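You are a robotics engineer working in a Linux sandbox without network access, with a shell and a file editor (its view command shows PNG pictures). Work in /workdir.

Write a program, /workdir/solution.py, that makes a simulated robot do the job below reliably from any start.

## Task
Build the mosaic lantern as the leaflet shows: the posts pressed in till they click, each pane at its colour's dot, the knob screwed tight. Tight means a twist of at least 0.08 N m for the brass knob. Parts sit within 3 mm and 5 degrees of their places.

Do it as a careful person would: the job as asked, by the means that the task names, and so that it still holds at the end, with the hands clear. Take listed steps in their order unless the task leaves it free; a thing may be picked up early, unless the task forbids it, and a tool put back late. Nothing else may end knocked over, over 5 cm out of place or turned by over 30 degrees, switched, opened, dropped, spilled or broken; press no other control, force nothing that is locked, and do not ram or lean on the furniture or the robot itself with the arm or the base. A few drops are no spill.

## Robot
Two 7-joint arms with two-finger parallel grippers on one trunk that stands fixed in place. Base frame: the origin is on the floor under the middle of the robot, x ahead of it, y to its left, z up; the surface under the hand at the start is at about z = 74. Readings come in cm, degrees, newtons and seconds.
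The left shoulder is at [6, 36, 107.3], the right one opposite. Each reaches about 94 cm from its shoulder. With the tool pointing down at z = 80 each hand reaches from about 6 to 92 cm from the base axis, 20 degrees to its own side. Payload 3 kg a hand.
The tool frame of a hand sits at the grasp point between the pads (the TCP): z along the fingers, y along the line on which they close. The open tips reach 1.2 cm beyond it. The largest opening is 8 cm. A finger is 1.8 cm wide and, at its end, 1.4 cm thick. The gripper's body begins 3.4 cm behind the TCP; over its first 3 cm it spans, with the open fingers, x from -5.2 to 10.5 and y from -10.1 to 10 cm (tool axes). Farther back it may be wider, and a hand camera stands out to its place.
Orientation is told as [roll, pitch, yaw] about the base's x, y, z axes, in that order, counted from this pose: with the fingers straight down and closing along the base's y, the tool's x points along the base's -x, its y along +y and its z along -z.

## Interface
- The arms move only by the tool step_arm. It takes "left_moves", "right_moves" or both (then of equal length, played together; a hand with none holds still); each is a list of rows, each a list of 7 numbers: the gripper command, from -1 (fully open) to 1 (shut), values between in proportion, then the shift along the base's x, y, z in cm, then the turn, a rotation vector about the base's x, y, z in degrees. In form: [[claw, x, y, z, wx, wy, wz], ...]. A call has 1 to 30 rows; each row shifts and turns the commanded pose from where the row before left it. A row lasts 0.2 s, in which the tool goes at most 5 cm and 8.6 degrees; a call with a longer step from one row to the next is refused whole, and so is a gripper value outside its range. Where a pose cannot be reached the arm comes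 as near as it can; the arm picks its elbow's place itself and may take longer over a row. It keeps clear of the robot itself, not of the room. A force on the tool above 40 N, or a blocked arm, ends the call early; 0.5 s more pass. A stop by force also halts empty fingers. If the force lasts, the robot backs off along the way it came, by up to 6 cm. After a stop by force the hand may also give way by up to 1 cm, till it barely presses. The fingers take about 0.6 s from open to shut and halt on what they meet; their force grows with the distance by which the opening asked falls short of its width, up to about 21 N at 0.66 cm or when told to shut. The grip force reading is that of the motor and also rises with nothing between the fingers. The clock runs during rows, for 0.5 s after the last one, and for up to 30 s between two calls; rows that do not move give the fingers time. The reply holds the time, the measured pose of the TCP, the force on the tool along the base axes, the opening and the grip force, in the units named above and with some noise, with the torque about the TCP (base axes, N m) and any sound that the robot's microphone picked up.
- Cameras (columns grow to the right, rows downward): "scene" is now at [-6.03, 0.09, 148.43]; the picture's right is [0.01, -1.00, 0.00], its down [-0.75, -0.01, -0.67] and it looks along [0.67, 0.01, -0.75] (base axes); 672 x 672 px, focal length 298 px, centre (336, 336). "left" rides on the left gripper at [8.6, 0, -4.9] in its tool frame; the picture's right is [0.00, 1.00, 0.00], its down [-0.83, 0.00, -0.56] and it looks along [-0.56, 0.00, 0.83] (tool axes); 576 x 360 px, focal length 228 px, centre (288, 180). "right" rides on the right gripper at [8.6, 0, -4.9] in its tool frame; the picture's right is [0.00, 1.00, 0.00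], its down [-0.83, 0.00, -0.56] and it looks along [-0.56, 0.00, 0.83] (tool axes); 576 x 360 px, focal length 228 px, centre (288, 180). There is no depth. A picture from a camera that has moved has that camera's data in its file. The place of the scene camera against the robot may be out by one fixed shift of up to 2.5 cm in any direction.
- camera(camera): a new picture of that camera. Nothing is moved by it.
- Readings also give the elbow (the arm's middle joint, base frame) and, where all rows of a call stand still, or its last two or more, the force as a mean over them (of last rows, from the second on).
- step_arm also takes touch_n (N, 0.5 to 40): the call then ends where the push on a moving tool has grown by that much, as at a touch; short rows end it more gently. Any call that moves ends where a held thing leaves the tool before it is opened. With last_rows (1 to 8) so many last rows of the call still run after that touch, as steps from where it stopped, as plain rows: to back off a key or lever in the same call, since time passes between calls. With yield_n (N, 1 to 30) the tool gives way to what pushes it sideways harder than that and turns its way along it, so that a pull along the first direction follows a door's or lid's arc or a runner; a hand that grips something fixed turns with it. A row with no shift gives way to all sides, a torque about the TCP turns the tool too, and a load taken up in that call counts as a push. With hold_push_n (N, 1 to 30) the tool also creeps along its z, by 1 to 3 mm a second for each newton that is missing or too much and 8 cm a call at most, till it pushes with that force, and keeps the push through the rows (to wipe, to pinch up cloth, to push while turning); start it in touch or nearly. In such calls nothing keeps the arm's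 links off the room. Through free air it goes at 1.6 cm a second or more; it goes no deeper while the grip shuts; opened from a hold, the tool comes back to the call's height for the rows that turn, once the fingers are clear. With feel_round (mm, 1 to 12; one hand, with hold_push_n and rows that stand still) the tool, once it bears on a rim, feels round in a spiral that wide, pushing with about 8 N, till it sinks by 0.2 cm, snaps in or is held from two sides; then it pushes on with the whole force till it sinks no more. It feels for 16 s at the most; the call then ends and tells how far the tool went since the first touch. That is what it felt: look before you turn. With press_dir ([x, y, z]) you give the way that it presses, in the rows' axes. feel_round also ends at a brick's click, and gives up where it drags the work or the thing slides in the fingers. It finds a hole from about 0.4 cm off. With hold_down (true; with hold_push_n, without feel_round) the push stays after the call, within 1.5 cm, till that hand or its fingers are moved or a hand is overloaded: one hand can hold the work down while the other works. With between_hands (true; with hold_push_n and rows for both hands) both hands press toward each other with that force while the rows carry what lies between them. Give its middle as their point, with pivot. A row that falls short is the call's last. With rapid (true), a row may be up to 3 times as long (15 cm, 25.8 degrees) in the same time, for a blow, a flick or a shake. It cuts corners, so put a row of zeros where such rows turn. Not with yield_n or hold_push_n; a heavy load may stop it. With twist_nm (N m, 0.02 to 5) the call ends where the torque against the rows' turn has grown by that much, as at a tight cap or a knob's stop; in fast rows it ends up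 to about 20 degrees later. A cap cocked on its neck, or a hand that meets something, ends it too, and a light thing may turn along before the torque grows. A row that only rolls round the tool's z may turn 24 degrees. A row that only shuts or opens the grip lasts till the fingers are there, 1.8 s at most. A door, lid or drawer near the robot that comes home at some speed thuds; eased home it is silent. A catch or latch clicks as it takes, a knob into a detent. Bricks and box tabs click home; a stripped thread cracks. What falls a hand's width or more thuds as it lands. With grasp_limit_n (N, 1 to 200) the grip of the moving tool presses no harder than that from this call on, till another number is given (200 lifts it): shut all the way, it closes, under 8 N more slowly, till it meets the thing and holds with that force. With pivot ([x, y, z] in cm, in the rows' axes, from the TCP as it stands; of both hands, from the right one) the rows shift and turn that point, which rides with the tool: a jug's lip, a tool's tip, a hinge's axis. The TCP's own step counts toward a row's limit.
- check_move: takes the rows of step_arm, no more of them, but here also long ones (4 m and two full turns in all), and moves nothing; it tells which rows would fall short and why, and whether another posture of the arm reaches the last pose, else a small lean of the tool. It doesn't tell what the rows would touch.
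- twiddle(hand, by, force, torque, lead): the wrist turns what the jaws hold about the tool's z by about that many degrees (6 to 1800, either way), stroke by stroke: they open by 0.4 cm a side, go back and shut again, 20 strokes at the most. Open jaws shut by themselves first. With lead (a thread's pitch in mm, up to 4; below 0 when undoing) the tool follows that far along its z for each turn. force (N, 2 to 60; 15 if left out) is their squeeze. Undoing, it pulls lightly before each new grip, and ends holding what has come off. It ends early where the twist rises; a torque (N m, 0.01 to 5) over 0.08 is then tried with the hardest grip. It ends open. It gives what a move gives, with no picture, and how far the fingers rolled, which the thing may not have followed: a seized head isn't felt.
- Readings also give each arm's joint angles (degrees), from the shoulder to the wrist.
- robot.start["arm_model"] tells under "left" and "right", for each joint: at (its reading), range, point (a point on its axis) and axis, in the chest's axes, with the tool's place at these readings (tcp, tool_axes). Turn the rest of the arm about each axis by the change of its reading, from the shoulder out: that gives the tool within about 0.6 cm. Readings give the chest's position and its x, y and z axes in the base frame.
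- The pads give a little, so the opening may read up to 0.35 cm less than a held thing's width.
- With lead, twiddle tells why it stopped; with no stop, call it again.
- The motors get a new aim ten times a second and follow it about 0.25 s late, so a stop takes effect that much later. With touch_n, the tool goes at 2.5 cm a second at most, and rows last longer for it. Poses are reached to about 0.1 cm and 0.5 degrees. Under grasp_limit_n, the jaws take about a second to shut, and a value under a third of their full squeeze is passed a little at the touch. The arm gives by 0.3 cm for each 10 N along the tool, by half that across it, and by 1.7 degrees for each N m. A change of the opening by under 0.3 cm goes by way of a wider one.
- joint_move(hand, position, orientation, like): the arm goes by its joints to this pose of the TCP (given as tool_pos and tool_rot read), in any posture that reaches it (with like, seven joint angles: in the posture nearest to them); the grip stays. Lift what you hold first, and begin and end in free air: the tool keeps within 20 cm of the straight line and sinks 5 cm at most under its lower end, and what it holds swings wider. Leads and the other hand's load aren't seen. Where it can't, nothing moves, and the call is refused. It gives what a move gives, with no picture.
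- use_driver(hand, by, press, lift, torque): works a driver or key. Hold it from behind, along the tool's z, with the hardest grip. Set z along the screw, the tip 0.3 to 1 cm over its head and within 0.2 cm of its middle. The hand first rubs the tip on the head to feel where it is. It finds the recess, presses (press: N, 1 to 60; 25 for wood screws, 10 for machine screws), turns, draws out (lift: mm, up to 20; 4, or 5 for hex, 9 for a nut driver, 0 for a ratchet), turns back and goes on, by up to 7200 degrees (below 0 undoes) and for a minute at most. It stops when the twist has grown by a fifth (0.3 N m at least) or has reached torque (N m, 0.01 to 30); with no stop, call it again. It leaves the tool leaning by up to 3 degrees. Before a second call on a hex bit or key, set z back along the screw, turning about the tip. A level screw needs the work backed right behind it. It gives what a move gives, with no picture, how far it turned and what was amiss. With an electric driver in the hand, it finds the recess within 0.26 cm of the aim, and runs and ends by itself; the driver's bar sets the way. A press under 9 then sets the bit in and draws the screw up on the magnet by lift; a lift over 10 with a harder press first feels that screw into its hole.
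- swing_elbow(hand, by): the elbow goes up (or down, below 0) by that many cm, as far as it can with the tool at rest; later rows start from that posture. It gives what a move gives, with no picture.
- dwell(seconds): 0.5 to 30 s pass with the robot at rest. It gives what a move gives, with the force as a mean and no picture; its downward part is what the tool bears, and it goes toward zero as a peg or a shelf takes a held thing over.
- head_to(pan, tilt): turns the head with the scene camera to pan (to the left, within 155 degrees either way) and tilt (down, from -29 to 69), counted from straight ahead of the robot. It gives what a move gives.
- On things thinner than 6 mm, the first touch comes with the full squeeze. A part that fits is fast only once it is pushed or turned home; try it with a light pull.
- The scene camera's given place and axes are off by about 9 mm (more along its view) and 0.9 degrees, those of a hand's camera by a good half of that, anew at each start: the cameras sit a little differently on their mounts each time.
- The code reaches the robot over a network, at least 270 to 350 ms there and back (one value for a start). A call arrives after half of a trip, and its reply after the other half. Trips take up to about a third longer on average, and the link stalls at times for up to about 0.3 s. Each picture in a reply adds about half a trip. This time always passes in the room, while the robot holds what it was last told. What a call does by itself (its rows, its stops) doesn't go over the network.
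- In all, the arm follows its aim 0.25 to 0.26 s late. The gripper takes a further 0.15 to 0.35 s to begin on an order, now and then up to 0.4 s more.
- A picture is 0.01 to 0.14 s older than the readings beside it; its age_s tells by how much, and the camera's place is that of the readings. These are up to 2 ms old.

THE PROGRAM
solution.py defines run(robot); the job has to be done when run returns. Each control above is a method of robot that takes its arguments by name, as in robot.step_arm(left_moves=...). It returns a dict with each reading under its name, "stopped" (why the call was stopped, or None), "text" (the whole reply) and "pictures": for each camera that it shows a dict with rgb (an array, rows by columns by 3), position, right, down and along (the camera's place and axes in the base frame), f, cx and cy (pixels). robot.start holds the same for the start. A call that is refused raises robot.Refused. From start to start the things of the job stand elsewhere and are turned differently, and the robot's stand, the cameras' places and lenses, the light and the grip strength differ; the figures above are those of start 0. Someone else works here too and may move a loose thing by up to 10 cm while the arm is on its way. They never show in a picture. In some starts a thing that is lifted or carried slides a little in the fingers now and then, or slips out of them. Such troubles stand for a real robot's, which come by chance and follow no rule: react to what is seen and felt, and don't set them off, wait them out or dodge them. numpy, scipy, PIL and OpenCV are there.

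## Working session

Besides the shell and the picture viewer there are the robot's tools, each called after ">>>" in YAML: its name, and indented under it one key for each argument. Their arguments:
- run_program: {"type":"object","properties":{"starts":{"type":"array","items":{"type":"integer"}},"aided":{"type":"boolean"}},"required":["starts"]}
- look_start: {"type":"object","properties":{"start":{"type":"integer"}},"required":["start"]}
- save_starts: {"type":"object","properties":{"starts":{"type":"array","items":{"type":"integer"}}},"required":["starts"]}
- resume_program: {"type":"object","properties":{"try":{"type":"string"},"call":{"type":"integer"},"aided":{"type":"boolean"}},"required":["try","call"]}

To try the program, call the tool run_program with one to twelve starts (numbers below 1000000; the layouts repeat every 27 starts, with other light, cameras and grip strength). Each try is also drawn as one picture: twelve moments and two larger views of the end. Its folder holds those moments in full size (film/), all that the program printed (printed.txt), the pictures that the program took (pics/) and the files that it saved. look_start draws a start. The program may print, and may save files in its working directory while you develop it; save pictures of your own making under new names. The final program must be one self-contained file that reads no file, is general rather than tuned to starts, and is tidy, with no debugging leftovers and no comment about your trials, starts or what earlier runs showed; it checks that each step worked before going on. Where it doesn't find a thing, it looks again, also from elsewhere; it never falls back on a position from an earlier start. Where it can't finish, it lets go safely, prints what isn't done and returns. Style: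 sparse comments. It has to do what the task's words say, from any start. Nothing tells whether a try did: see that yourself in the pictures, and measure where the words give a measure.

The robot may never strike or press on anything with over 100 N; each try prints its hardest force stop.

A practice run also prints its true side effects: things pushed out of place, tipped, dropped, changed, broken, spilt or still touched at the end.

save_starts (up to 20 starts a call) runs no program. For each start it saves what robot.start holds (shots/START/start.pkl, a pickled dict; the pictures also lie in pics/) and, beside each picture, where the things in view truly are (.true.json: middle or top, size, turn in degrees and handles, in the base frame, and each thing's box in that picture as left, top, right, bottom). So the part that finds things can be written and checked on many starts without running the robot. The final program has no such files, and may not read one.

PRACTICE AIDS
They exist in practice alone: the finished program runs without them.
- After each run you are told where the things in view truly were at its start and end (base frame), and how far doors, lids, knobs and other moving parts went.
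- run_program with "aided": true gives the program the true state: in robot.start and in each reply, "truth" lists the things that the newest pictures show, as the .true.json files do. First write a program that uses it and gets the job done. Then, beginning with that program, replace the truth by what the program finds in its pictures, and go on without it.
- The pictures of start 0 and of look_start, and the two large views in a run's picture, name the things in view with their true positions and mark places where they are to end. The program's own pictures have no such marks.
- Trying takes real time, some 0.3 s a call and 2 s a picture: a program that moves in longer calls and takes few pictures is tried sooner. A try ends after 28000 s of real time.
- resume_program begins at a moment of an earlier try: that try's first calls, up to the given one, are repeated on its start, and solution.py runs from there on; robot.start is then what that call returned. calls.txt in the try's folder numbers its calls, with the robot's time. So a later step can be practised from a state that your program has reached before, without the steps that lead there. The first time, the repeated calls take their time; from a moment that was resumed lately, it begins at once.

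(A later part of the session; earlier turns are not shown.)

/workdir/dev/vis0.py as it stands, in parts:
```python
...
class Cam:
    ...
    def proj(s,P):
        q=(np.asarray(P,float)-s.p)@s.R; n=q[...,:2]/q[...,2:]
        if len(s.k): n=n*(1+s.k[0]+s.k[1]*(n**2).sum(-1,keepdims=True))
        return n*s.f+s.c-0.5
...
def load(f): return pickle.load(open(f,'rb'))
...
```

```bash
cd /workdir; python - <<'E'
import pickle,numpy as np
for f in ['007_start0/p54_built','008_start0/p08_roofon','008_start0/p16_knobtouch']:
    d=pickle.load(open(f'runs/{f}.pkl','rb')); print(f)
    b=[t for t in d['truth'] if 'base' in t['name']][0]
    for t in d['truth']:
        v=np.array(t['centre'])-b['centre']; print('  ',t['name'],t['centre'],round(np.hypot(*v[:2]),2),t['yaw'],t['tilt'],t['foot_top_z'])
E
cat > dev/holder.py <<'E'
import sys; sys.path.insert(0,'dev')
from vis0 import *
from PIL import ImageDraw
def sheet(items,out):
    ims=[]
    for c,ctr,yaw,z,half,kind in items:
        res=half/350; g=np.arange(-half,half,res)[:700]; U,V=np.meshgrid(g,g); a=np.radians(yaw)
        if kind=='h': P=np.stack([ctr[0]+U*np.cos(a)-V*np.sin(a),ctr[1]+U*np.sin(a)+V*np.cos(a),0*U+z],-1)
        else:
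            a=np.arctan2(*(np.array(ctr)-c.p[:2])[::-1])-np.pi/2; P=np.stack([ctr[0]+U*np.cos(a),ctr[1]+U*np.sin(a),z-V],-1)
        uv=c.proj(P).astype(np.float32); im=cv2.remap(c.rgb,uv[...,0],uv[...,1],cv2.INTER_CUBIC)
        im=Image.fromarray((np.clip(im/200.,0,1)**0.6*255).astype(np.uint8)); D=ImageDraw.Draw(im)
        for i in range(-int(half),int(half)+1):
            for j in range(-int(half),int(half)+1):
                x,y=(i+half)/res,(j+half)/res; D.ellipse([x-1,y-1,x+1,y+1],fill=(255,0,0) if i and j else (0,255,0))
        ims.append(im)
    W=Image.new('RGB',(1400,700*((len(ims)+1)//2)))
    for i,im in enumerate(ims): W.paste(im,((i%2)*700,(i//2)*700))
    W.save(out)
if __name__=='__main__':
    CALR=np.array([0.203,0.203,0.222,0.4,-0.413,-0.155])
    L=lambda f,cal=None:Cam(load('runs/'+f+'.pkl')['pic'],cal)
    sheet([(L('007_start0/p15_paneover'),(68.7,19.3),-54,75.7,10,'h'),(L('007_start0/p14_paneheld'),(82.95,15.8),90,75.4,13,'h'),
      (L('005_start0/p15_roof'),(79.4,-25.4),0,74,1,'v'),(L('005_start0/p08_hand'),(79.4,-25.4),0,77,9,'v')],'pics/a.png')
E
python dev/holder.py
```

```text
007_start0/p54_built
   lantern base [68.1, -2.7, 74.9] 0.0 -97.0 0 [74.0, 75.8]
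   pillar candle [68.1, -2.7, 77.9] 0.0 13.0 0 [74.6, 81.2]
   lantern roof [79.4, -25.4, 77.2] 25.36 -90.0 0 [74.0, 80.5]
   yellow mosaic pane [66.1, 2.1, 79.6] 5.2 23.0 0 [74.6, 84.6]
   green mosaic pane [73.3, -3.3, 79.6] 5.23 -97.0 0 [74.6, 84.6]
   purple mosaic pane [71.2, 1.5, 79.6] 5.22 -37.0 0 [74.6, 84.6]
   yellow mosaic pane [70.2, -7.5, 79.6] 5.24 23.0 0 [74.6, 84.6]
   green mosaic pane [62.9, -2.0, 79.6] 5.25 -96.0 0 [74.6, 84.6]
   purple mosaic pane [65.0, -6.9, 79.6] 5.22 -37.0 0 [74.6, 84.6]
   brass knob [62.4, -15.0, 75.3] 13.56 48.0 0 [74.0, 76.7]
   brass post [63.3, 0.9, 79.9] 6.0 -56.0 0 [74.7, 85.0]
   brass post [62.6, -5.0, 79.9] 5.96 -55.0 0 [74.7, 85.0]
   brass post [68.8, 3.3, 79.9] 6.04 -55.0 0 [74.7, 85.0]
   brass post [73.6, -0.3, 79.9] 6.0 -55.0 0 [74.7, 85.0]
   brass post [72.5, -7.7, 76.3] 6.66 -72.0 90 [75.7, 77.0]
   brass post [72.9, -6.3, 79.9] 6.0 -55.0 0 [74.7, 85.0]
008_start0/p08_roofon
   lantern base [68.1, -2.7, 74.9] 0.0 -97.0 0 [74.0, 75.8]
   pillar candle [68.1, -2.7, 77.9] 0.0 13.0 0 [74.6, 81.2]
   lantern roof [68.2, -2.6, 87.4] 0.14 -96.0 0 [84.1, 90.6]
   yellow mosaic pane [66.1, 2.1, 79.6] 5.2 23.0 0 [74.6, 84.6]
   green mosaic pane [73.3, -3.3, 79.6] 5.23 -97.0 0 [74.6, 84.6]
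   purple mosaic pane [71.2, 1.5, 79.6] 5.22 -37.0 0 [74.6, 84.6]
   purple mosaic pane [65.0, -6.9, 79.6] 5.22 -37.0 0 [74.6, 84.6]
   brass knob [62.4, -15.0, 75.3] 13.56 48.0 0 [74.0, 76.7]
   brass post [63.3, 0.9, 79.9] 6.0 -56.0 0 [74.7, 85.0]
   brass post [62.6, -5.0, 79.9] 5.96 -55.0 0 [74.7, 85.0]
   brass post [68.8, 3.3, 79.9] 6.04 -55.0 0 [74.7, 85.0]
   brass post [73.6, -0.3, 79.9] 6.0 -55.0 0 [74.7, 85.0]
   brass post [72.5, -7.7, 76.3] 6.66 -72.0 90 [75.7, 77.0]
   brass post [72.9, -6.3, 79.9] 6.0 -55.0 0 [74.7, 85.0]
   post holder [68.7, 19.3, 74.9] 22.01 -54.0 0 [74.0, 75.8]
   pane holder [82.9, 15.9, 74.9] 23.77 -90.0 0 [74.0, 75.8]
008_start0/p16_knobtouch
   lantern base [68.1, -2.7, 74.9] 0.0 -97.0 0 [74.0, 75.8]
   pillar candle [68.1, -2.7, 77.9] 0.0 13.0 0 [74.6, 81.2]
   lantern roof [68.1, -2.7, 87.4] 0.0 -96.0 0 [84.1, 90.6]
   yellow mosaic pane [66.1, 2.1, 79.6] 5.2 23.0 0 [74.6, 84.6]
   green mosaic pane [73.3, -3.3, 79.6] 5.23 -97.0 0 [74.6, 84.6]
   purple mosaic pane [71.2, 1.5, 79.6] 5.22 -37.0 0 [74.6, 84.6]
   purple mosaic pane [65.0, -6.9, 79.6] 5.22 -37.0 0 [74.6, 84.6]
   brass knob [68.1, -2.7, 91.8] 0.0 -42.0 0 [90.4, 93.1]
   brass post [63.3, 0.9, 79.9] 6.0 -56.0 0 [74.7, 85.0]
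   brass post [62.6, -5.0, 79.9] 5.96 -55.0 0 [74.7, 85.0]
   brass post [68.8, 3.3, 79.9] 6.04 -55.0 0 [74.7, 85.0]
   brass post [73.6, -0.3, 79.9] 6.0 -55.0 0 [74.7, 85.0]
   brass post [72.5, -7.7, 76.3] 6.66 -72.0 90 [75.7, 77.0]
   brass post [72.9, -6.3, 79.9] 6.0 -55.0 0 [74.7, 85.0]
   post holder [68.7, 19.3, 74.9] 22.01 -54.0 0 [74.0, 75.8]
   pane holder [82.9, 15.9, 74.9] 23.77 -90.0 0 [74.0, 75.8]
```

View /workdir/pics/a.png

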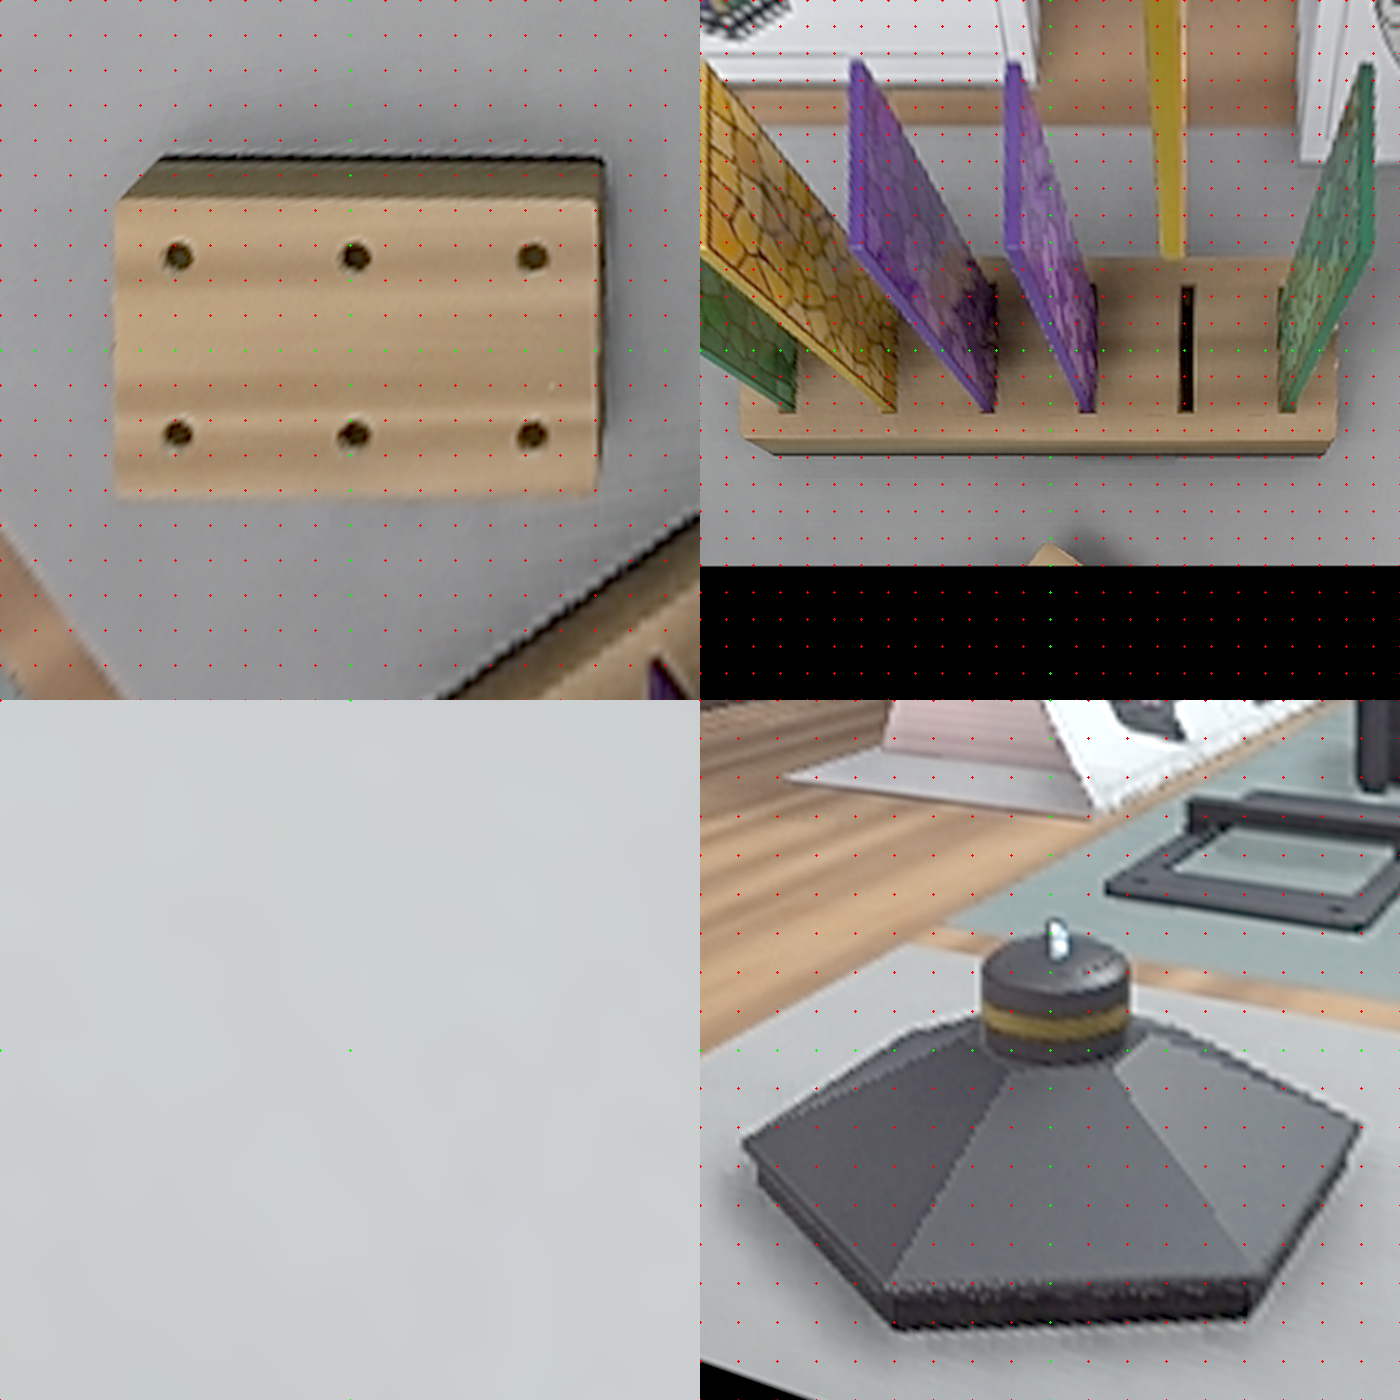

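```bash
cd /workdir; python - <<'E'
import sys; sys.path.insert(0,'dev')
from vis0 import *
np.set_printoptions(suppress=True,linewidth=200)
out=[]
for f in sorted(glob.glob('runs/00[5-8]_start0/p*.pkl')):
    d=load(f); h=d['hand']; c=Cam(d['pic'])
    p=np.array(d['read'][h+'_tool_pos']); R=Rot.from_euler('xyz',d['read'][h+'_tool_rot'],degrees=True).as_matrix()@np.diag([-1,1,-1])
    out.append(np.r_[(c.p-p)@R,(R.T@c.R).ravel()])
out=np.array(out); print(np.median(out,0).round(4)); print(out.std(0).round(4)); print(np.abs(out-np.median(out,0)).max(0).round(3))
print({k:v for k,v in d['pic'].items() if k!='rgb'})
E
cat runs/013_start0/calls.txt | head -5 | cut -c1-300; ls runs/013_start0; grep -h "stopped in" runs/0*/printed.txt | sed 's/.*stopped in/stopped in/' | sed 's/row [0-9]*/row N/' | cut -c1-260 | sort | uniq -c | sort -rn | head -20
```

```text
[ 8.669  -0.0808 -4.7023 -0.     -0.8267 -0.5626  1.     -0.0002  0.0003 -0.0003 -0.5626  0.8267]
[0.0725 0.0554 0.0735 0.0013 0.0005 0.0007 0.     0.0011 0.001  0.0008 0.0007 0.0005]
[0.21  0.194 0.182 0.004 0.002 0.003 0.    0.004 0.004 0.003 0.003 0.002]
{'position': array([67.87, 31.98, 91.91]), 'right': array([ 1.    , -0.0007,  0.0017]), 'down': array([-0.0018, -0.4331,  0.9013]), 'along': array([ 0.0001, -0.9013, -0.4331]), 'f': 227.7, 'cx': 288.0, 'cy': 180.0, 'age_s': 0.034}
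1 1.7 s step_arm
2 4.8 s step_arm
3 6.6 s step_arm
4 7.7 s step_arm
5 8.8 s step_arm
calls.txt
film
film.png
pics
printed.txt
solution.py
     16 stopped in row N (left hand): the force on the tool changed by as much as was asked; the commanded pose now lies on the row's line, as far along as the tool got
      4 stopped in row N (right hand): the force on the tool changed by as much as was asked; the commanded pose now lies on the row's line, as far along as the tool got
      4 stopped in row N (left hand): it sank and bears again, or is held from two sides; the commanded pose is now the measured one
      1 stopped in row N (right hand)', 'truth', 'pictures', 'arm_model'])
      1 stopped in row N (left hand): the force on the tool changed by as much as was asked (hand on the other arm); the commanded pose now lies on the row's line, as far along as the tool got
```

```bash
cd /workdir; python - <<'E'
import sys; sys.path.insert(0,'dev')
from vis0 import *
np.set_printoptions(suppress=True,linewidth=200)
for hh in('left','right'):
  for f in sorted(glob.glob('runs/00[5-8]_start0/p*.pkl')):
    d=load(f); h=d['hand']; c=Cam(d['pic'])
    if h!=hh: continue
    p=np.array(d['read'][h+'_tool_pos']); R=Rot.from_euler('xyz',d['read'][h+'_tool_rot'],degrees=True).as_matrix()@np.diag([-1,1,-1])
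    print(h[0],f[5:8],f[16:-4].ljust(16),((c.p-p)@R).round(2),d['read'][h+'_tool_rot'],(Rot.from_matrix(R.T@c.R)*Rot.from_matrix([[0,-.8267,-.5626],[1,0,0],[0,-.5626,.8267]]).inv()).as_rotvec(degrees=True).round(2))
E
```

```text
l 005 p08_hand         [ 8.73 -0.1  -4.68] [0.4, -55.9, -90.4] [-0.14 -0.08 -0.13]
l 005 p09_hand         [ 8.7  -0.07 -4.66] [0.3, -56.0, -90.1] [-0.01  0.03  0.  ]
l 005 p10_hand         [ 8.7  -0.08 -4.66] [0.3, -56.0, -90.1] [-0.01  0.03  0.  ]
l 005 p11_hand         [ 8.7  -0.07 -4.67] [0.3, -56.0, -90.1] [-0.01  0.03  0.  ]
l 005 p15_roof         [ 8.69 -0.1  -4.65] [-0.3, -55.9, -89.8] [-0.13 -0.12  0.09]
l 005 p16_roof         [ 8.67 -0.07 -4.66] [-0.1, -56.1, -89.9] [-0.04  0.07  0.03]
l 005 p17_roof         [ 8.69 -0.07 -4.67] [0.0, -56.1, -89.9] [0.07 0.07 0.03]
l 006 p07_cal          [ 8.7  -0.09 -4.6 ] [0.1, 0.1, 0.1] [ 0.05 -0.1   0.12]
l 006 p08_cal          [ 8.52 -0.07 -4.65] [-0.1, -0.2, -90.2] [-0.06  0.05 -0.21]
l 006 p09_cal          [ 8.49  0.06 -4.67] [0.0, 0.2, -160.3] [ 0.01  0.01 -0.25]
l 006 p10_cal          [ 8.58 -0.13 -4.7 ] [-0.2, -20.0, -30.0] [-0.02  0.02  0.21]
l 006 p11_cal          [ 8.73 -0.02 -4.72] [0.0, -0.1, 70.0] [0.1  0.01 0.02]
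l 006 p12_cal          [ 8.69 -0.15 -4.68] [-0.1, 7.8, 0.0] [-0.06 -0.04 -0.19]
l 006 p13_post         [ 8.64 -0.16 -4.67] [-0.1, 0.1, -0.2] [-0.11  0.05 -0.08]
l 006 p14_post         [ 8.66 -0.14 -4.71] [0.0, -0.4, 0.4] [-0.01  0.03  0.03]
l 006 p15_postheld     [ 8.67 -0.14 -4.7 ] [0.0, -0.4, 0.4] [-0.    0.04  0.03]
l 006 p16_postheld     [ 8.65 -0.14 -4.66] [0.0, -0.4, 0.4] [0.01 0.03 0.02]
l 006 p19_postover     [ 8.65 -0.13 -4.67] [0.1, -0.1, 0.1] [-0.02 -0.    0.03]
l 006 p21_postin       [ 8.64 -0.12 -4.66] [-0.3, -0.1, 0.1] [-0.04 -0.07 -0.  ]
l 006 p23_postin       [ 8.64 -0.14 -4.64] [-0.3, 0.3, -0.4] [-0.05 -0.01 -0.01]
l 007 p01_postheld     [ 8.72 -0.14 -4.76] [0.0, -20.2, 0.0] [-0.07 -0.02 -0.02]
l 007 p02_postover     [ 8.76 -0.13 -4.71] [0.1, -20.1, 0.1] [-0.06  0.04  0.03]
l 007 p04_postheld     [ 8.67 -0.15 -4.62] [0.0, 0.1, 0.3] [-0.02 -0.02 -0.04]
l 007 p05_postover     [ 8.65 -0.16 -4.66] [0.1, -0.2, 0.3] [ 0.02  0.02 -0.04]
l 007 p06_postheld     [ 8.66 -0.13 -4.63] [-0.1, 0.0, 0.1] [-0.02  0.   -0.01]
l 007 p07_postover     [ 8.68 -0.12 -4.71] [0.0, 0.3, 0.2] [-0.08  0.02  0.01]
l 007 p08_postheld     [ 8.72 -0.16 -4.69] [0.3, -9.7, -0.1] [-0.03 -0.11 -0.02]
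l 007 p09_postover     [ 8.71 -0.15 -4.67] [-0.1, -9.6, 0.1] [-0.06 -0.03  0.04]
l 007 p10_postheld     [ 8.71 -0.13 -4.76] [0.3, -15.1, 0.3] [-0.03 -0.14  0.01]
l 007 p11_postover     [ 8.73 -0.13 -4.67] [0.1, -15.2, 0.0] [-0.02 -0.04 -0.03]
l 007 p12_pane         [ 8.72 -0.14 -4.69] [0.0, -15.1, 0.0] [-0.03 -0.02  0.04]
l 007 p13_panegrip     [ 8.71 -0.15 -4.7 ] [0.3, -15.1, -0.1] [-0.04 -0.02  0.02]
l 007 p14_paneheld     [ 8.73 -0.09 -4.62] [0.0, -15.1, 0.0] [-0.02 -0.01  0.03]
l 007 p15_paneover     [ 8.8  -0.09 -4.71] [-0.1, -15.2, 23.5] [0.03 0.03 0.03]
l 007 p17_paneover     [ 8.77 -0.11 -4.74] [-0.2, -15.2, 24.0] [-0.05  0.02 -0.  ]
l 007 p18_panein       [ 8.75 -0.11 -4.72] [-0.1, -15.1, 23.9] [-0.05 -0.02 -0.06]
l 007 p19_pane         [ 8.71 -0.16 -4.7 ] [0.0, -15.1, -0.2] [-0.06 -0.    0.04]
l 007 p20_panegrip     [ 8.71 -0.12 -4.68] [0.1, -14.6, 0.3] [-0.01 -0.02  0.03]
l 007 p21_paneheld     [ 8.68 -0.11 -4.69] [0.0, -14.6, 0.3] [-0.01 -0.15  0.01]
l 007 p22_paneover     [ 8.77 -0.09 -4.73] [0.4, -15.2, 23.7] [0.03 0.02 0.  ]
l 007 p24_paneover     [ 8.78 -0.11 -4.7 ] [-0.1, -15.0, 23.8] [ 0.    0.01 -0.01]
l 007 p25_panein       [ 8.74 -0.08 -4.78] [0.0, -14.9, 23.7] [ 0.03 -0.04 -0.07]
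l 007 p26_pane         [ 8.72 -0.14 -4.69] [0.0, -10.2, -0.3] [-0.02 -0.02 -0.03]
l 007 p27_panegrip     [ 8.69 -0.15 -4.7 ] [0.1, -9.7, 0.2] [-0.03 -0.01  0.01]
l 007 p28_paneheld     [ 8.72 -0.18 -4.67] [0.2, -9.7, 0.2] [-0.01 -0.07  0.02]
l 007 p29_paneover     [ 8.49 -0.06 -4.65] [0.1, -10.1, -96.3] [-0.01  0.01  0.01]
l 007 p31_paneover     [ 8.52 -0.03 -4.6 ] [0.1, -10.1, -96.3] [0.   0.02 0.02]
l 007 p32_panein       [ 8.46 -0.03 -4.7 ] [0.0, -10.1, -96.3] [-0.04  0.02  0.02]
l 007 p33_pane         [ 8.71 -0.1  -4.73] [-0.2, -15.0, -0.2] [-0.06 -0.04  0.05]
l 007 p34_panegrip     [ 8.72 -0.13 -4.72] [0.4, -15.0, -0.4] [ 0.    0.01 -0.01]
l 007 p35_paneheld     [ 8.72 -0.11 -4.72] [0.4, -14.9, -0.4] [-0.02 -0.06 -0.02]
l 007 p36_paneover     [ 8.48 -0.04 -4.7 ] [-0.1, -14.9, -96.3] [-0.03  0.2  -0.03]
l 007 p38_paneover     [ 8.53 -0.06 -4.67] [-0.1, -14.8, -96.3] [-0.06  0.08  0.  ]
l 007 p39_panein       [ 8.47 -0.04 -4.65] [-0.1, -14.7, -96.2] [-0.02 -0.01  0.07]
l 007 p40_pane         [ 8.72 -0.15 -4.68] [0.0, -12.2, -0.2] [-0.06 -0.05 -0.02]
l 007 p41_panegrip     [ 8.67 -0.15 -4.7 ] [-0.2, -12.0, 0.4] [-0.02  0.03  0.06]
l 007 p42_paneheld     [ 8.7  -0.17 -4.66] [-0.4, -11.9, 0.4] [-0.03 -0.06 -0.03]
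l 007 p43_paneover     [ 8.61 -0.15 -4.69] [0.5, -12.1, -36.9] [-0.03  0.06  0.05]
l 007 p45_paneover     [ 8.61 -0.13 -4.67] [-0.2, -12.0, -36.8] [-0.02  0.05 -0.03]
l 007 p46_panein       [ 8.58 -0.15 -4.67] [-0.2, -11.9, -36.8] [-0.04 -0.07 -0.  ]
l 007 p47_pane         [ 8.72 -0.14 -4.71] [0.0, -12.1, 0.1] [ 0.02  0.03 -0.04]
l 007 p48_panegrip     [ 8.69 -0.15 -4.66] [0.0, -12.2, -0.2] [-0.02 -0.03 -0.02]
l 007 p49_paneheld     [ 8.66 -0.16 -4.65] [0.0, -12.2, -0.2] [-0.02 -0.02 -0.02]
l 007 p50_paneover     [ 8.62 -0.13 -4.69] [0.3, -11.7, -36.5] [-0.02 -0.    0.01]
l 007 p52_paneover     [ 8.61 -0.1  -4.71] [0.3, -11.7, -36.6] [-0.04  0.   -0.06]
l 007 p53_panein       [ 8.6  -0.13 -4.68] [0.3, -11.8, -36.5] [-0.01  0.09  0.01]
l 007 p54_built        [ 8.58 -0.15 -4.6 ] [0.1, -30.2, -69.9] [-0.09  0.09 -0.08]
l 008 p06_roofover     [ 8.62 -0.06 -4.64] [0.1, -30.1, -90.1] [-0.02  0.   -0.01]
l 008 p07_roofon       [ 8.6  -0.06 -4.64] [0.1, -30.1, -90.1] [-0.03  0.01  0.  ]
l 008 p13_knobover     [ 8.63 -0.07 -4.63] [0.1, -30.1, -90.1] [-0.02  0.   -0.01]
l 008 p14_knobover     [ 8.61 -0.06 -4.63] [0.1, -30.1, -90.1] [-0.01  0.   -0.01]
l 008 p16_knobtouch    [ 8.6  -0.06 -4.64] [0.1, -30.1, -90.1] [-0.01  0.   -0.  ]
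r 005 p01_cal          [ 8.6  -0.05 -4.8 ] [0.0, 0.0, 0.0] [-0.05 -0.02  0.01]
r 005 p02_cal          [ 8.55  0.01 -4.78] [0.0, 0.0, -75.1] [ 0.02  0.04 -0.07]
r 005 p03_cal          [ 8.66  0.   -4.78] [-0.2, 0.2, 90.2] [ 0.01 -0.06  0.18]
r 005 p04_cal          [ 8.63  0.11 -4.88] [0.1, 0.1, 170.0] [0.08 0.1  0.22]
r 005 p05_cal          [ 8.6  -0.08 -4.79] [0.1, 0.0, -0.2] [ 0.05  0.02 -0.18]
r 005 p06_cal          [ 8.58 -0.07 -4.85] [0.0, 0.1, 0.0] [-0.04 -0.09 -0.02]
r 005 p07_after        [ 8.57 -0.1  -4.83] [-0.1, -0.3, -0.2] [ 0.06 -0.01 -0.25]
r 005 p12_shut         [ 8.56 -0.07 -4.78] [-0.1, -0.2, 0.0] [-0.05 -0.03  0.04]
r 005 p13_roof         [ 8.59 -0.06 -4.77] [-0.1, 0.2, 0.0] [-0.03  0.07  0.05]
r 005 p14_roof         [ 8.57 -0.06 -4.79] [-0.1, 0.3, 0.0] [-0.06 -0.04  0.03]
r 006 p01_base         [ 8.6  -0.07 -4.78] [0.1, 0.2, -0.2] [ 0.02 -0.01 -0.21]
r 006 p02_candle       [ 8.59 -0.04 -4.79] [0.0, 0.1, 0.1] [-0.01 -0.07  0.02]
r 006 p03_candle       [ 8.57 -0.03 -4.79] [0.0, 0.0, 0.1] [-0.05  0.03  0.04]
r 006 p04_candleheld   [ 8.58 -0.05 -4.8 ] [0.0, 0.0, -0.3] [-0.06  0.02  0.03]
r 006 p05_candleover   [ 8.57 -0.08 -4.8 ] [0.0, 0.1, -0.4] [-0.04 -0.01 -0.03]
r 006 p06_base         [ 8.59 -0.05 -4.78] [0.0, 0.1, -0.4] [-0.03 -0.   -0.03]
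r 006 p17_postside     [ 8.69  0.02 -4.83] [-0.2, -35.3, 90.5] [ 0.08 -0.01  0.15]
r 006 p18_postside     [ 8.7  -0.06 -4.82] [-0.1, -35.5, 90.2] [ 0.11  0.02 -0.07]
r 006 p20_postover     [ 8.69  0.01 -4.84] [-0.1, -35.0, 90.3] [ 0.07 -0.01  0.02]
r 006 p22_postin       [ 8.7   0.   -4.86] [-0.2, -35.0, 90.3] [-0.01 -0.    0.  ]
r 006 p24_postin       [ 8.68  0.01 -4.86] [-0.1, -35.0, 90.2] [ 0.01 -0.01 -0.06]
r 007 p03_postover     [ 8.7  -0.01 -4.85] [-0.1, -35.0, 90.3] [ 0.09 -0.01  0.02]
r 007 p16_paneover     [ 8.7  -0.05 -4.86] [-1.5, -36.1, 90.6] [-0.01  0.   -0.02]
r 007 p23_paneover     [ 8.71 -0.05 -4.86] [-1.5, -36.1, 90.6] [-0.01  0.   -0.02]
r 007 p30_paneover     [ 8.7  -0.05 -4.86] [-1.5, -36.1, 90.6] [-0.01  0.   -0.02]
r 007 p37_paneover     [ 8.71 -0.05 -4.86] [-1.5, -36.1, 90.6] [-0.01  0.   -0.02]
r 007 p44_paneover     [ 8.7  -0.05 -4.86] [-1.5, -36.1, 90.6] [-0.01  0.   -0.02]
r 007 p51_paneover     [ 8.7  -0.05 -4.86] [-1.5, -36.1, 90.6] [-0.01  0.   -0.02]
r 008 p01_lant         [ 8.57 -0.06 -4.79] [0.0, -0.1, -0.2] [-0.04 -0.02  0.01]
r 008 p02_roof         [ 8.59 -0.11 -4.79] [0.0, -0.1, -0.2] [-0.03 -0.02 -0.  ]
r 008 p03_roof         [ 8.59 -0.07 -4.82] [0.0, -0.1, -0.2] [-0.03 -0.    0.  ]
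r 008 p04_roofheld     [ 8.58 -0.08 -4.79] [0.0, 0.4, -0.2] [-0.04 -0.02 -0.02]
r 008 p05_roofover     [ 8.59  0.01 -4.78] [0.4, 0.0, -6.3] [0.16 0.04 0.09]
r 008 p08_roofon       [ 8.6  -0.04 -4.8 ] [0.1, 0.0, -6.4] [-0.04 -0.04  0.  ]
r 008 p09_knob         [ 8.68  0.   -4.77] [0.2, 0.0, 90.1] [ 0.08 -0.03  0.08]
r 008 p10_knob         [ 8.71  0.   -4.79] [0.2, 0.0, 90.1] [ 0.04 -0.02  0.09]
r 008 p11_knobheld     [ 8.67 -0.04 -4.81] [-0.3, 0.0, 90.0] [ 0.03 -0.02 -0.02]
r 008 p12_knobheld     [ 8.65 -0.02 -4.82] [-0.2, 0.0, 90.0] [ 0.13 -0.04  0.  ]
r 008 p15_knobover     [ 8.54 -0.04 -4.81] [-0.3, 0.0, 0.3] [-0.03 -0.07 -0.03]
```

```bash
cd /workdir
mkdir -p src; cat > src/a_geom.py <<'E'
"""Builds the mosaic lantern: candle, six posts, six panes, roof, knob. Units: cm, degrees, newtons."""
import itertools

import cv2
import numpy as np
from scipy.optimize import least_squares
from scipy.spatial import ConvexHull
from scipy.spatial.transform import Rotation

TABLE = 74.0
RIM = 1.8  # height of the base and of both holders
TRAVEL = TABLE + 22.5  # a carried part clears everything with the TCP at this height
PANE_ORDER = ("yellow", "green", "purple")
UP = np.array([0.0, 0.0, 1.0])
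FINGERS_DOWN = np.diag([-1.0, 1.0, -1.0, 1.0])


class Trouble(Exception):
    """A step could not be finished."""


# ---------------------------------------------------------------- geometry (poses are 4x4 matrices)

def shift(x=0.0, y=0.0, z=0.0):
    pose = np.eye(4)
    pose[:3, 3] = x, y, z
    return pose


def turn(x=0.0, y=0.0, z=0.0):
    pose = np.eye(4)
    pose[:3, :3] = cv2.Rodrigues(np.radians([x, y, z]))[0]
    return pose


def inverse(pose):
    return np.linalg.inv(pose)


def apply(pose, points):
    return np.asarray(points, float) @ pose[:3, :3].T + pose[:3, 3]


def turn_between(start, end):
    return Rotation.from_matrix(end[:3, :3] @ start[:3, :3].T).as_rotvec(degrees=True)


def heading(vector):
    return np.degrees(np.arctan2(vector[1], vector[0]))


def direction(yaw):
    return np.array([np.cos(np.radians(yaw)), np.sin(np.radians(yaw)), 0.0])


def spot(pose):
    return pose[:3, 3].copy()


def gap(a, b):
    return float(np.hypot(a[0] - b[0], a[1] - b[1]))


def unit(vector):
    return vector / max(np.linalg.norm(vector), 1e-9)


def tool_at(position, yaw, tilt=0.0):
    """The tool pointing down, leaning by tilt toward the side its camera looks to."""
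    return shift(*position) @ turn(z=yaw) @ turn(y=-tilt) @ FINGERS_DOWN


def at_height(pose, z):
    return shift(z=z - pose[2, 3]) @ pose


def rings(*profile, sides=24):
    angles = np.radians(30 + np.arange(sides) * 360 / sides)
    return np.array([[r * np.cos(a), r * np.sin(a), z] for r, z in profile for a in angles])


def block(x, y, height):
    return np.array(list(itertools.product((-x, x), (-y, y), (0, height))), float)


def skin(pieces, spacing=0.6):
    """Points spread over the surface of convex pieces."""
    points = []
    for piece in pieces:
        for corners in piece[ConvexHull(piece).simplices]:
            n = int(np.ptp(corners, axis=0).max() / spacing) + 2
            weights = np.array([(i, j, n - i - j) for i in range(n + 1) for j in range(n + 1 - i)]) / n
            points.append(weights @ corners)
    points = np.concatenate(points)
    return points[np.unique(np.round(points / spacing), axis=0, return_index=True)[1]]


# ---------------------------------------------------------------- the kit

# Convex pieces of each part, standing on its origin.
SHAPES = {
    "base": [rings((7.8, 0), (7.8, 0.8), (7.5, RIM), sides=6)],
    "candle": [rings((1.9, 0), (1.9, 5.0)), rings((0.1, 5.0), (0.35, 5.6), (0.05, 6.6), sides=6)],
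    "post": [rings((0.55, 1.1), (0.55, 10.2), (0.45, 10.3)), rings((0.375, 0), (0.375, 1.1))],
    "pane": [block(2.2, 0.2, 10.0)],
    "roof": [rings((7.6, 0), (7.9, 0.95), (7.9, 1.15), (2.0, 3.6), sides=6), rings((1.92, 3.6), (1.92, 5.5))],
    "knob": [rings((0.75, 0.45), (1.1, 0.85), (1.25, 1.45), (1.1, 2.05), (0.6, 2.55), (0.1, 2.7)),
             rings((0.75, 0), (0.75, 0.45))],
    "holder": [block(6.8, 4.2, RIM)],
    "rack": [block(3.3, 10.8, RIM)],
}
SKINS = {kind: skin(pieces) for kind, pieces in SHAPES.items()}

# Height of the grasp on the part, width between the pads there, opening for the approach.
GRASPS = {
    "candle": (4.0, 3.72, 6.0),
    "post": (9.3, 1.04, 3.0),
    "pane": (9.2, 0.37, 2.2),
    "roof": (4.9, 3.8, 6.0),
    "knob": (1.6, 2.4, 4.5),
}
SPINS = {"pane": (0, 180), "roof": range(0, 360, 60)}
ANY_SPIN = range(0, 360, 15)

# Places in the base's frame, whose x axis runs through a dot.
DOTS = np.array([6.045 * direction(60 * k) + (RIM + 0.01) * UP for k in range(6)])
DOT_RADIUS = 0.38
RECESS = shift(z=0.6)
HOLES = [turn(z=30 + 60 * k) @ shift(6.0, 0, 0.7) for k in range(6)]
SLOTS = [turn(z=60 * k) @ shift(5.2, 0, 0.6) @ turn(z=90) for k in range(6)]
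EAVES = shift(z=10.1)
STUD = shift(z=6.3)  # in the roof's frame, where the knob first bears

# Places in the holders' frames.
HOLDER_HOLES = [shift(x, y, 0.7) for x in (-5, 0, 5) for y in (-2.5, 2.5)]
RACK_SLOTS = [shift(0, 3.6 * k - 9, 0.4) for k in range(6)]


class Part:
    def __init__(self, kind, pose=None, colour=None):
        self.kind, self.pose, self.colour = kind, pose, colour
        self.seat = None  # its pose in the base's frame, once it is fitted

    def __str__(self):
        return f"{self.colour} {self.kind}" if self.colour else self.kind

    @property
    def position(self):
        return spot(self.pose)

    @property
    def middle(self):
        return apply(self.pose, UP * SHAPES[self.kind][0][:, 2].max() / 2)

    @property
    def upright(self):
        return self.pose[2, 2] > 0.9

    def surface(self):
        return apply(self.pose, SKINS[self.kind])

E
cat > src/c_arm.py <<'E'

# ---------------------------------------------------------------- the arms

def hand_boxes(opening):
    """Lower and upper corners of boxes round the hand, in the tool's frame; the fingertips come first."""
    pad = opening / 2
    return np.array([
        [(-0.95, pad, -0.9), (0.95, pad + 1.45, 1.2)],
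        [(-0.95, -pad - 1.45, -0.9), (0.95, -pad, 1.2)],
        [(-1.1, pad + 0.3, -3.4), (1.1, pad + 2.7, -0.9)],
        [(-1.1, -pad - 2.7, -3.4), (1.1, -pad - 0.3, -0.9)],
        [(-2.2, -10.2, -12.0), (2.2, 10.2, -3.4)],
        [(-5.2, -1.8, -9.0), (-2.2, 1.8, -4.2)],
        [(2.2, -1.8, -10.0), (8.0, 1.8, -6.4)],
        [(7.7, -2.3, -8.5), (10.2, 2.3, -4.6)],
        [(10.2, -2.3, -8.5), (11.6, 2.3, -5.6)],
        [(-5.5, -9.5, -25.0), (5.5, 9.5, -11.0)],
    ])


def hand_clearance(tool, opening, obstacles):
    """The least room between the hand and the obstacle points or (fingers apart) the table."""
    boxes = hand_boxes(opening)
    corners = np.array([list(itertools.product(*box.T)) for box in boxes[4:]]).reshape(-1, 3)
    room = apply(tool, corners)[:, 2].min() - TABLE
    points = apply(inverse(tool), obstacles)
    points = points[(np.abs(points[:, :2]).max(axis=1) < 14) & (points[:, 2] < 4)][:, None]
    if len(points):
        outside = np.maximum(boxes[:, 0] - points, points - boxes[:, 1]).clip(0)
        room = min(room, np.sqrt((outside ** 2).sum(axis=2).min()))
    return room


class Arm:
    def __init__(self, robot, hand):
        self.robot, self.hand = robot, hand
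        self.side = 1 if hand == "left" else -1
        self.shoulder = np.array([6.0, 36.0 * self.side, 107.3])
        self.home = tool_at([48, 42 * self.side, TABLE + 30], 0)
        self.lens = Lens()
        self.opening = 8.0
        self.load = None  # the part in the fingers
        self.hold = None  # its pose in the tool's frame
        self.read(robot.start)

    def read(self, reply):
        self.pose = shift(*reply[self.hand + "_tool_pos"])
        self.pose[:3, :3] = Rotation.from_euler("xyz", reply[self.hand + "_tool_rot"], degrees=True).as_matrix()
        self.pose = self.pose @ FINGERS_DOWN
        self.width = reply[self.hand + "_width"]
        self.force = np.array(reply[self.hand + "_wrist_force"])
        self.text = reply["text"]
        self.stopped = reply["stopped"]
        if self.load:
            self.load.pose = self.pose @ self.hold

    def slack(self, tool):
        """How much farther the elbow could comfortably stretch at this pose."""
        axis = tool[:3, 2]
        reach = spot(tool) - 20.7 * axis - self.shoulder
        return 70.5 - np.linalg.norm(reach - 8.8 * unit(reach - axis * (reach @ axis)))

    def twist(self, tool):
        """The wrist's roll; the joint allows about -205 to 115."""
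        roll = self.side * (heading(tool[:3, 1]) - 90 - heading(spot(tool) - self.shoulder))
        return (roll + 225) % 360 - 225

    def strain(self, tool):
        slack, twist = self.slack(tool), self.twist(tool)
        if slack < -0.3 or not -175 < twist < 100:
            return np.inf
        return 0.5 * max(0, 3 - slack) + ((twist + 10) / 110) ** 2

    def rows(self, start, end, pace):
        """A straight line along which the wrist rolls the way its joint allows."""
        yaws = [heading(spot(p) - self.shoulder) + self.side * self.twist(p) for p in (start, end)]
        lean = turn_between(turn(z=-yaws[0]) @ start, turn(z=-yaws[1]) @ end)
        line, roll = spot(end) - spot(start), yaws[1] - yaws[0]
        n = int(max(np.linalg.norm(line) / pace, (abs(roll) + np.linalg.norm(lean)) / 8)) + 1
        steps = [turn(z=yaws[0] + roll * k / n) @ turn(*lean * k / n) @ turn(z=-yaws[0]) for k in range(n + 1)]
        return [[*line / n, *turn_between(a, b)] for a, b in zip(steps, steps[1:])]

    def play(self, rows, **guard):
        claw = float(np.clip(1 - self.opening / 4, -1, 1))
        for first in range(0, len(rows), 30):
            moves = [[claw, *map(float, row)] for row in rows[first:first + 30]]
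            self.read(self.robot.step_arm(**{self.hand + "_moves": moves}, **guard))
            if self.stopped:
                return False
        return True

    def move(self, *goals, pace=4.0, rest=2, **guard):
        """Goes through the goals; False if something ended the move early."""
        legs = zip((self.pose,) + goals, goals)
        return self.play([row for a, b in legs for row in self.rows(a, b, pace)] + [[0] * 6] * rest, **guard)

    def rise(self, by, **options):
        return self.move(shift(z=by) @ self.pose, **options)

    def travel(self, goal, **guard):
        """Up, across above everything on the table, and down."""
        height = max(TRAVEL, min(self.pose[2, 3], goal[2, 3]))
        over = [at_height(p, height) for p in (self.pose, goal) if p[2, 3] < height - 0.3]
        return self.move(*over, goal, pace=3.0 if self.load else 4.5, **guard)

    def settle(self, goal, point=(0, 0, 0), within=0.05, tries=6):
        """Corrects till a point of the tool's frame stands where the goal has it."""
        for _ in range(tries):
            error = apply(goal, point) - apply(self.pose, point)
            askew = np.linalg.norm(turn_between(self.pose, goal)) > 0.6
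            if np.hypot(*error[:2]) < within and abs(error[2]) < 0.15 and not askew:
                break
            if not self.move(goal if askew else shift(*0.8 * error) @ self.pose, rest=1):
                return False
        return True

    def jaws(self, opening, **options):
        self.opening = opening
        self.play([[0] * 6], **options)

    def look(self):
        return View(self.robot.camera(camera=self.hand)["pictures"][self.hand], self)

E
cat > dev/site.py <<'E'
import sys,json,pickle
exec(open('src/a_geom.py').read())
def layout(s):
    T={}
    for c in ['scene','left','right']:
        for t in json.load(open(f'shots/{s}/pics/000_{c}.true.json'))['things']: T[(t['name'],tuple(t['centre']))]=t
    L=lambda n:[t for k,t in T.items() if n in k[0]]
    P={}
    for n,k,dy in(('base','base',90),('roof','roof',90),('knob','knob',0),('candle','candle',0),('post','holder',0),('pane','rack',0)):
        l=L(n); c=np.mean([t['centre'] for t in l],0); P[k]=Part(k,shift(c[0],c[1],74)@turn(z=l[0]['yaw']+dy))
    return P
def passing(points,a,b):
    d=(b-a)[:2]; q=points[:,:2]-a[:2]; t=(q@d/max(d@d,1e-9)).clip(0,1)
    return np.linalg.norm(q-t[:,None]*d,axis=1).min()
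if __name__=='__main__':
  for s in range(27):
    P=layout(s); b=P['base'].position; best=(np.inf,)
    obs=[P[k].surface() for k in('holder','rack','roof')]; now=[passing(o,b,b) for o in obs]
    for x in np.arange(61,80,.5):
        for y in np.arange(-15,15,.5):
            c=np.array([x,y,74]); l=gap(c,(6,36)); r=gap(c,(6,-36))
            if l>72.5 or r>77.5: continue
            if any(passing(o,b,c)<min(8.6,n-0.05) for o,n in zip(obs,now)): continue
            k=P['knob'].position; aside=gap(c,k)<14.5 or passing(k[None],b,c)<9.8
            cost=max(0,l-70)+0.5*max(0,r-74)+0.1*gap(b,c)+4*aside+sum(0.5*max(0,10-passing(o,c,c)) for o in obs)
            if cost<best[0]: best=(round(cost,1),x,y,round(l,1),round(r,1),round(gap(b,c),1),aside,round(gap(c,k),1),round(gap(c,P['roof'].position),1))
    print(s,b[:2],best)
E
python dev/site.py | sed 's/np.float64//g'
```

```text
0 [74.  -8.1] ((1.1), (65.5), (-0.5), 69.8, 69.3, 11.4, np.False_, 14.8, 28.5)
1 [76.9 -1.7] ((1.1), (65.5), (-0.5), 69.8, 69.3, 11.5, np.False_, 33.1, 22.7)
2 [75.9  0.8] ((0.8), (68.0), (3.5), 70.0, 73.5, 8.3, np.False_, 23.8, 30.1)
3 [76.  -3.2] ((1.0), (66.0), (0.0), 70.0, 70.0, 10.5, np.False_, 23.5, 26.2)
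4 [76.9  2. ] ((0.9), (67.5), (3.0), 69.8, 72.8, 9.5, np.False_, 17.0, 29.7)
5 [76.4  1.6] ((1.2), (65.0), (3.5), 67.4, 71.0, 11.6, np.False_, 14.6, 28.6)
6 [ 77.1 -10.1] ((2.9), (61.0), (-8.5), 70.7, 61.5, 16.2, np.False_, 23.8, 25.0)
7 [76.4 -5.4] ((1.3), (64.0), (-3.0), 69.9, 66.7, 12.6, np.False_, 29.7, 29.1)
8 [72.9 -8.6] ((1.1), (65.5), (-0.5), 69.8, 69.3, 11.0, np.False_, 19.3, 28.5)
9 [75.7 -5.1] (5.2, (63.5), (-3.5), 69.8, 66.0, 12.3, True, 7.9, 28.1)
10 [76.  4.] ((0.8), (67.5), (4.0), 69.3, 73.4, 8.5, np.False_, 23.6, 19.4)
11 [74.7 -5.9] ((1.1), (65.0), (-1.0), 69.6, 68.6, 10.9, np.False_, 16.9, 29.6)
12 [75.2 -6.9] ((1.2), (64.5), (-2.5), 70.0, 67.4, 11.6, np.False_, 18.5, 27.7)
13 [76.7 -0.8] ((1.0), (68.0), (4.0), 69.8, 73.8, 9.9, np.False_, 28.4, 25.1)
14 [76.7  3.7] ((0.9), (68.0), (4.0), 69.8, 73.8, 8.7, np.False_, 20.7, 19.1)
15 [76.4 -1.5] ((1.0), (68.0), (3.5), 70.0, 73.5, 9.8, np.False_, 27.8, 24.7)
16 [76.4  1.6] ((4.9), (71.0), (4.0), 72.4, 76.3, 5.9, np.False_, 15.2, 27.5)
17 [76.6  0.7] ((0.9), (67.5), (3.0), 69.8, 72.8, 9.4, np.False_, 16.2, 31.8)
18 [76.4  8.7] ((1.4), (62.5), (11.5), 61.6, 73.8, 14.2, np.False_, 14.6, 32.5)
19 [77. -2.] ((1.1), (68.0), (4.0), 69.8, 73.8, 10.8, np.False_, 33.1, 25.1)
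20 [76.4  8.7] ((1.0), (68.0), (4.5), 69.5, 74.1, 9.4, np.False_, 20.3, 18.7)
21 [78.4  2.7] ((1.0), (68.0), (3.5), 70.0, 73.5, 10.4, np.False_, 29.3, 23.7)
22 [76.7 -8.3] ((1.4), (64.5), (-2.0), 69.8, 67.7, 13.7, np.False_, 24.8, 27.7)
23 [75.6  1.6] ((0.8), (68.0), (4.0), 69.8, 73.8, 8.0, np.False_, 39.4, 25.7)
24 [66.  -0.3] ((0.1), (65.5), (1.0), 69.0, 70.1, 1.4, np.False_, 14.6, 20.0)
25 [75.4  6.8] ((0.8), (68.0), (4.0), 69.8, 73.8, 7.9, np.False_, 19.5, 21.6)
26 [76.4 -5.5] ((1.5), (61.5), (-6.5), 69.9, 62.9, 14.9, np.False_, 20.5, 27.3)
```

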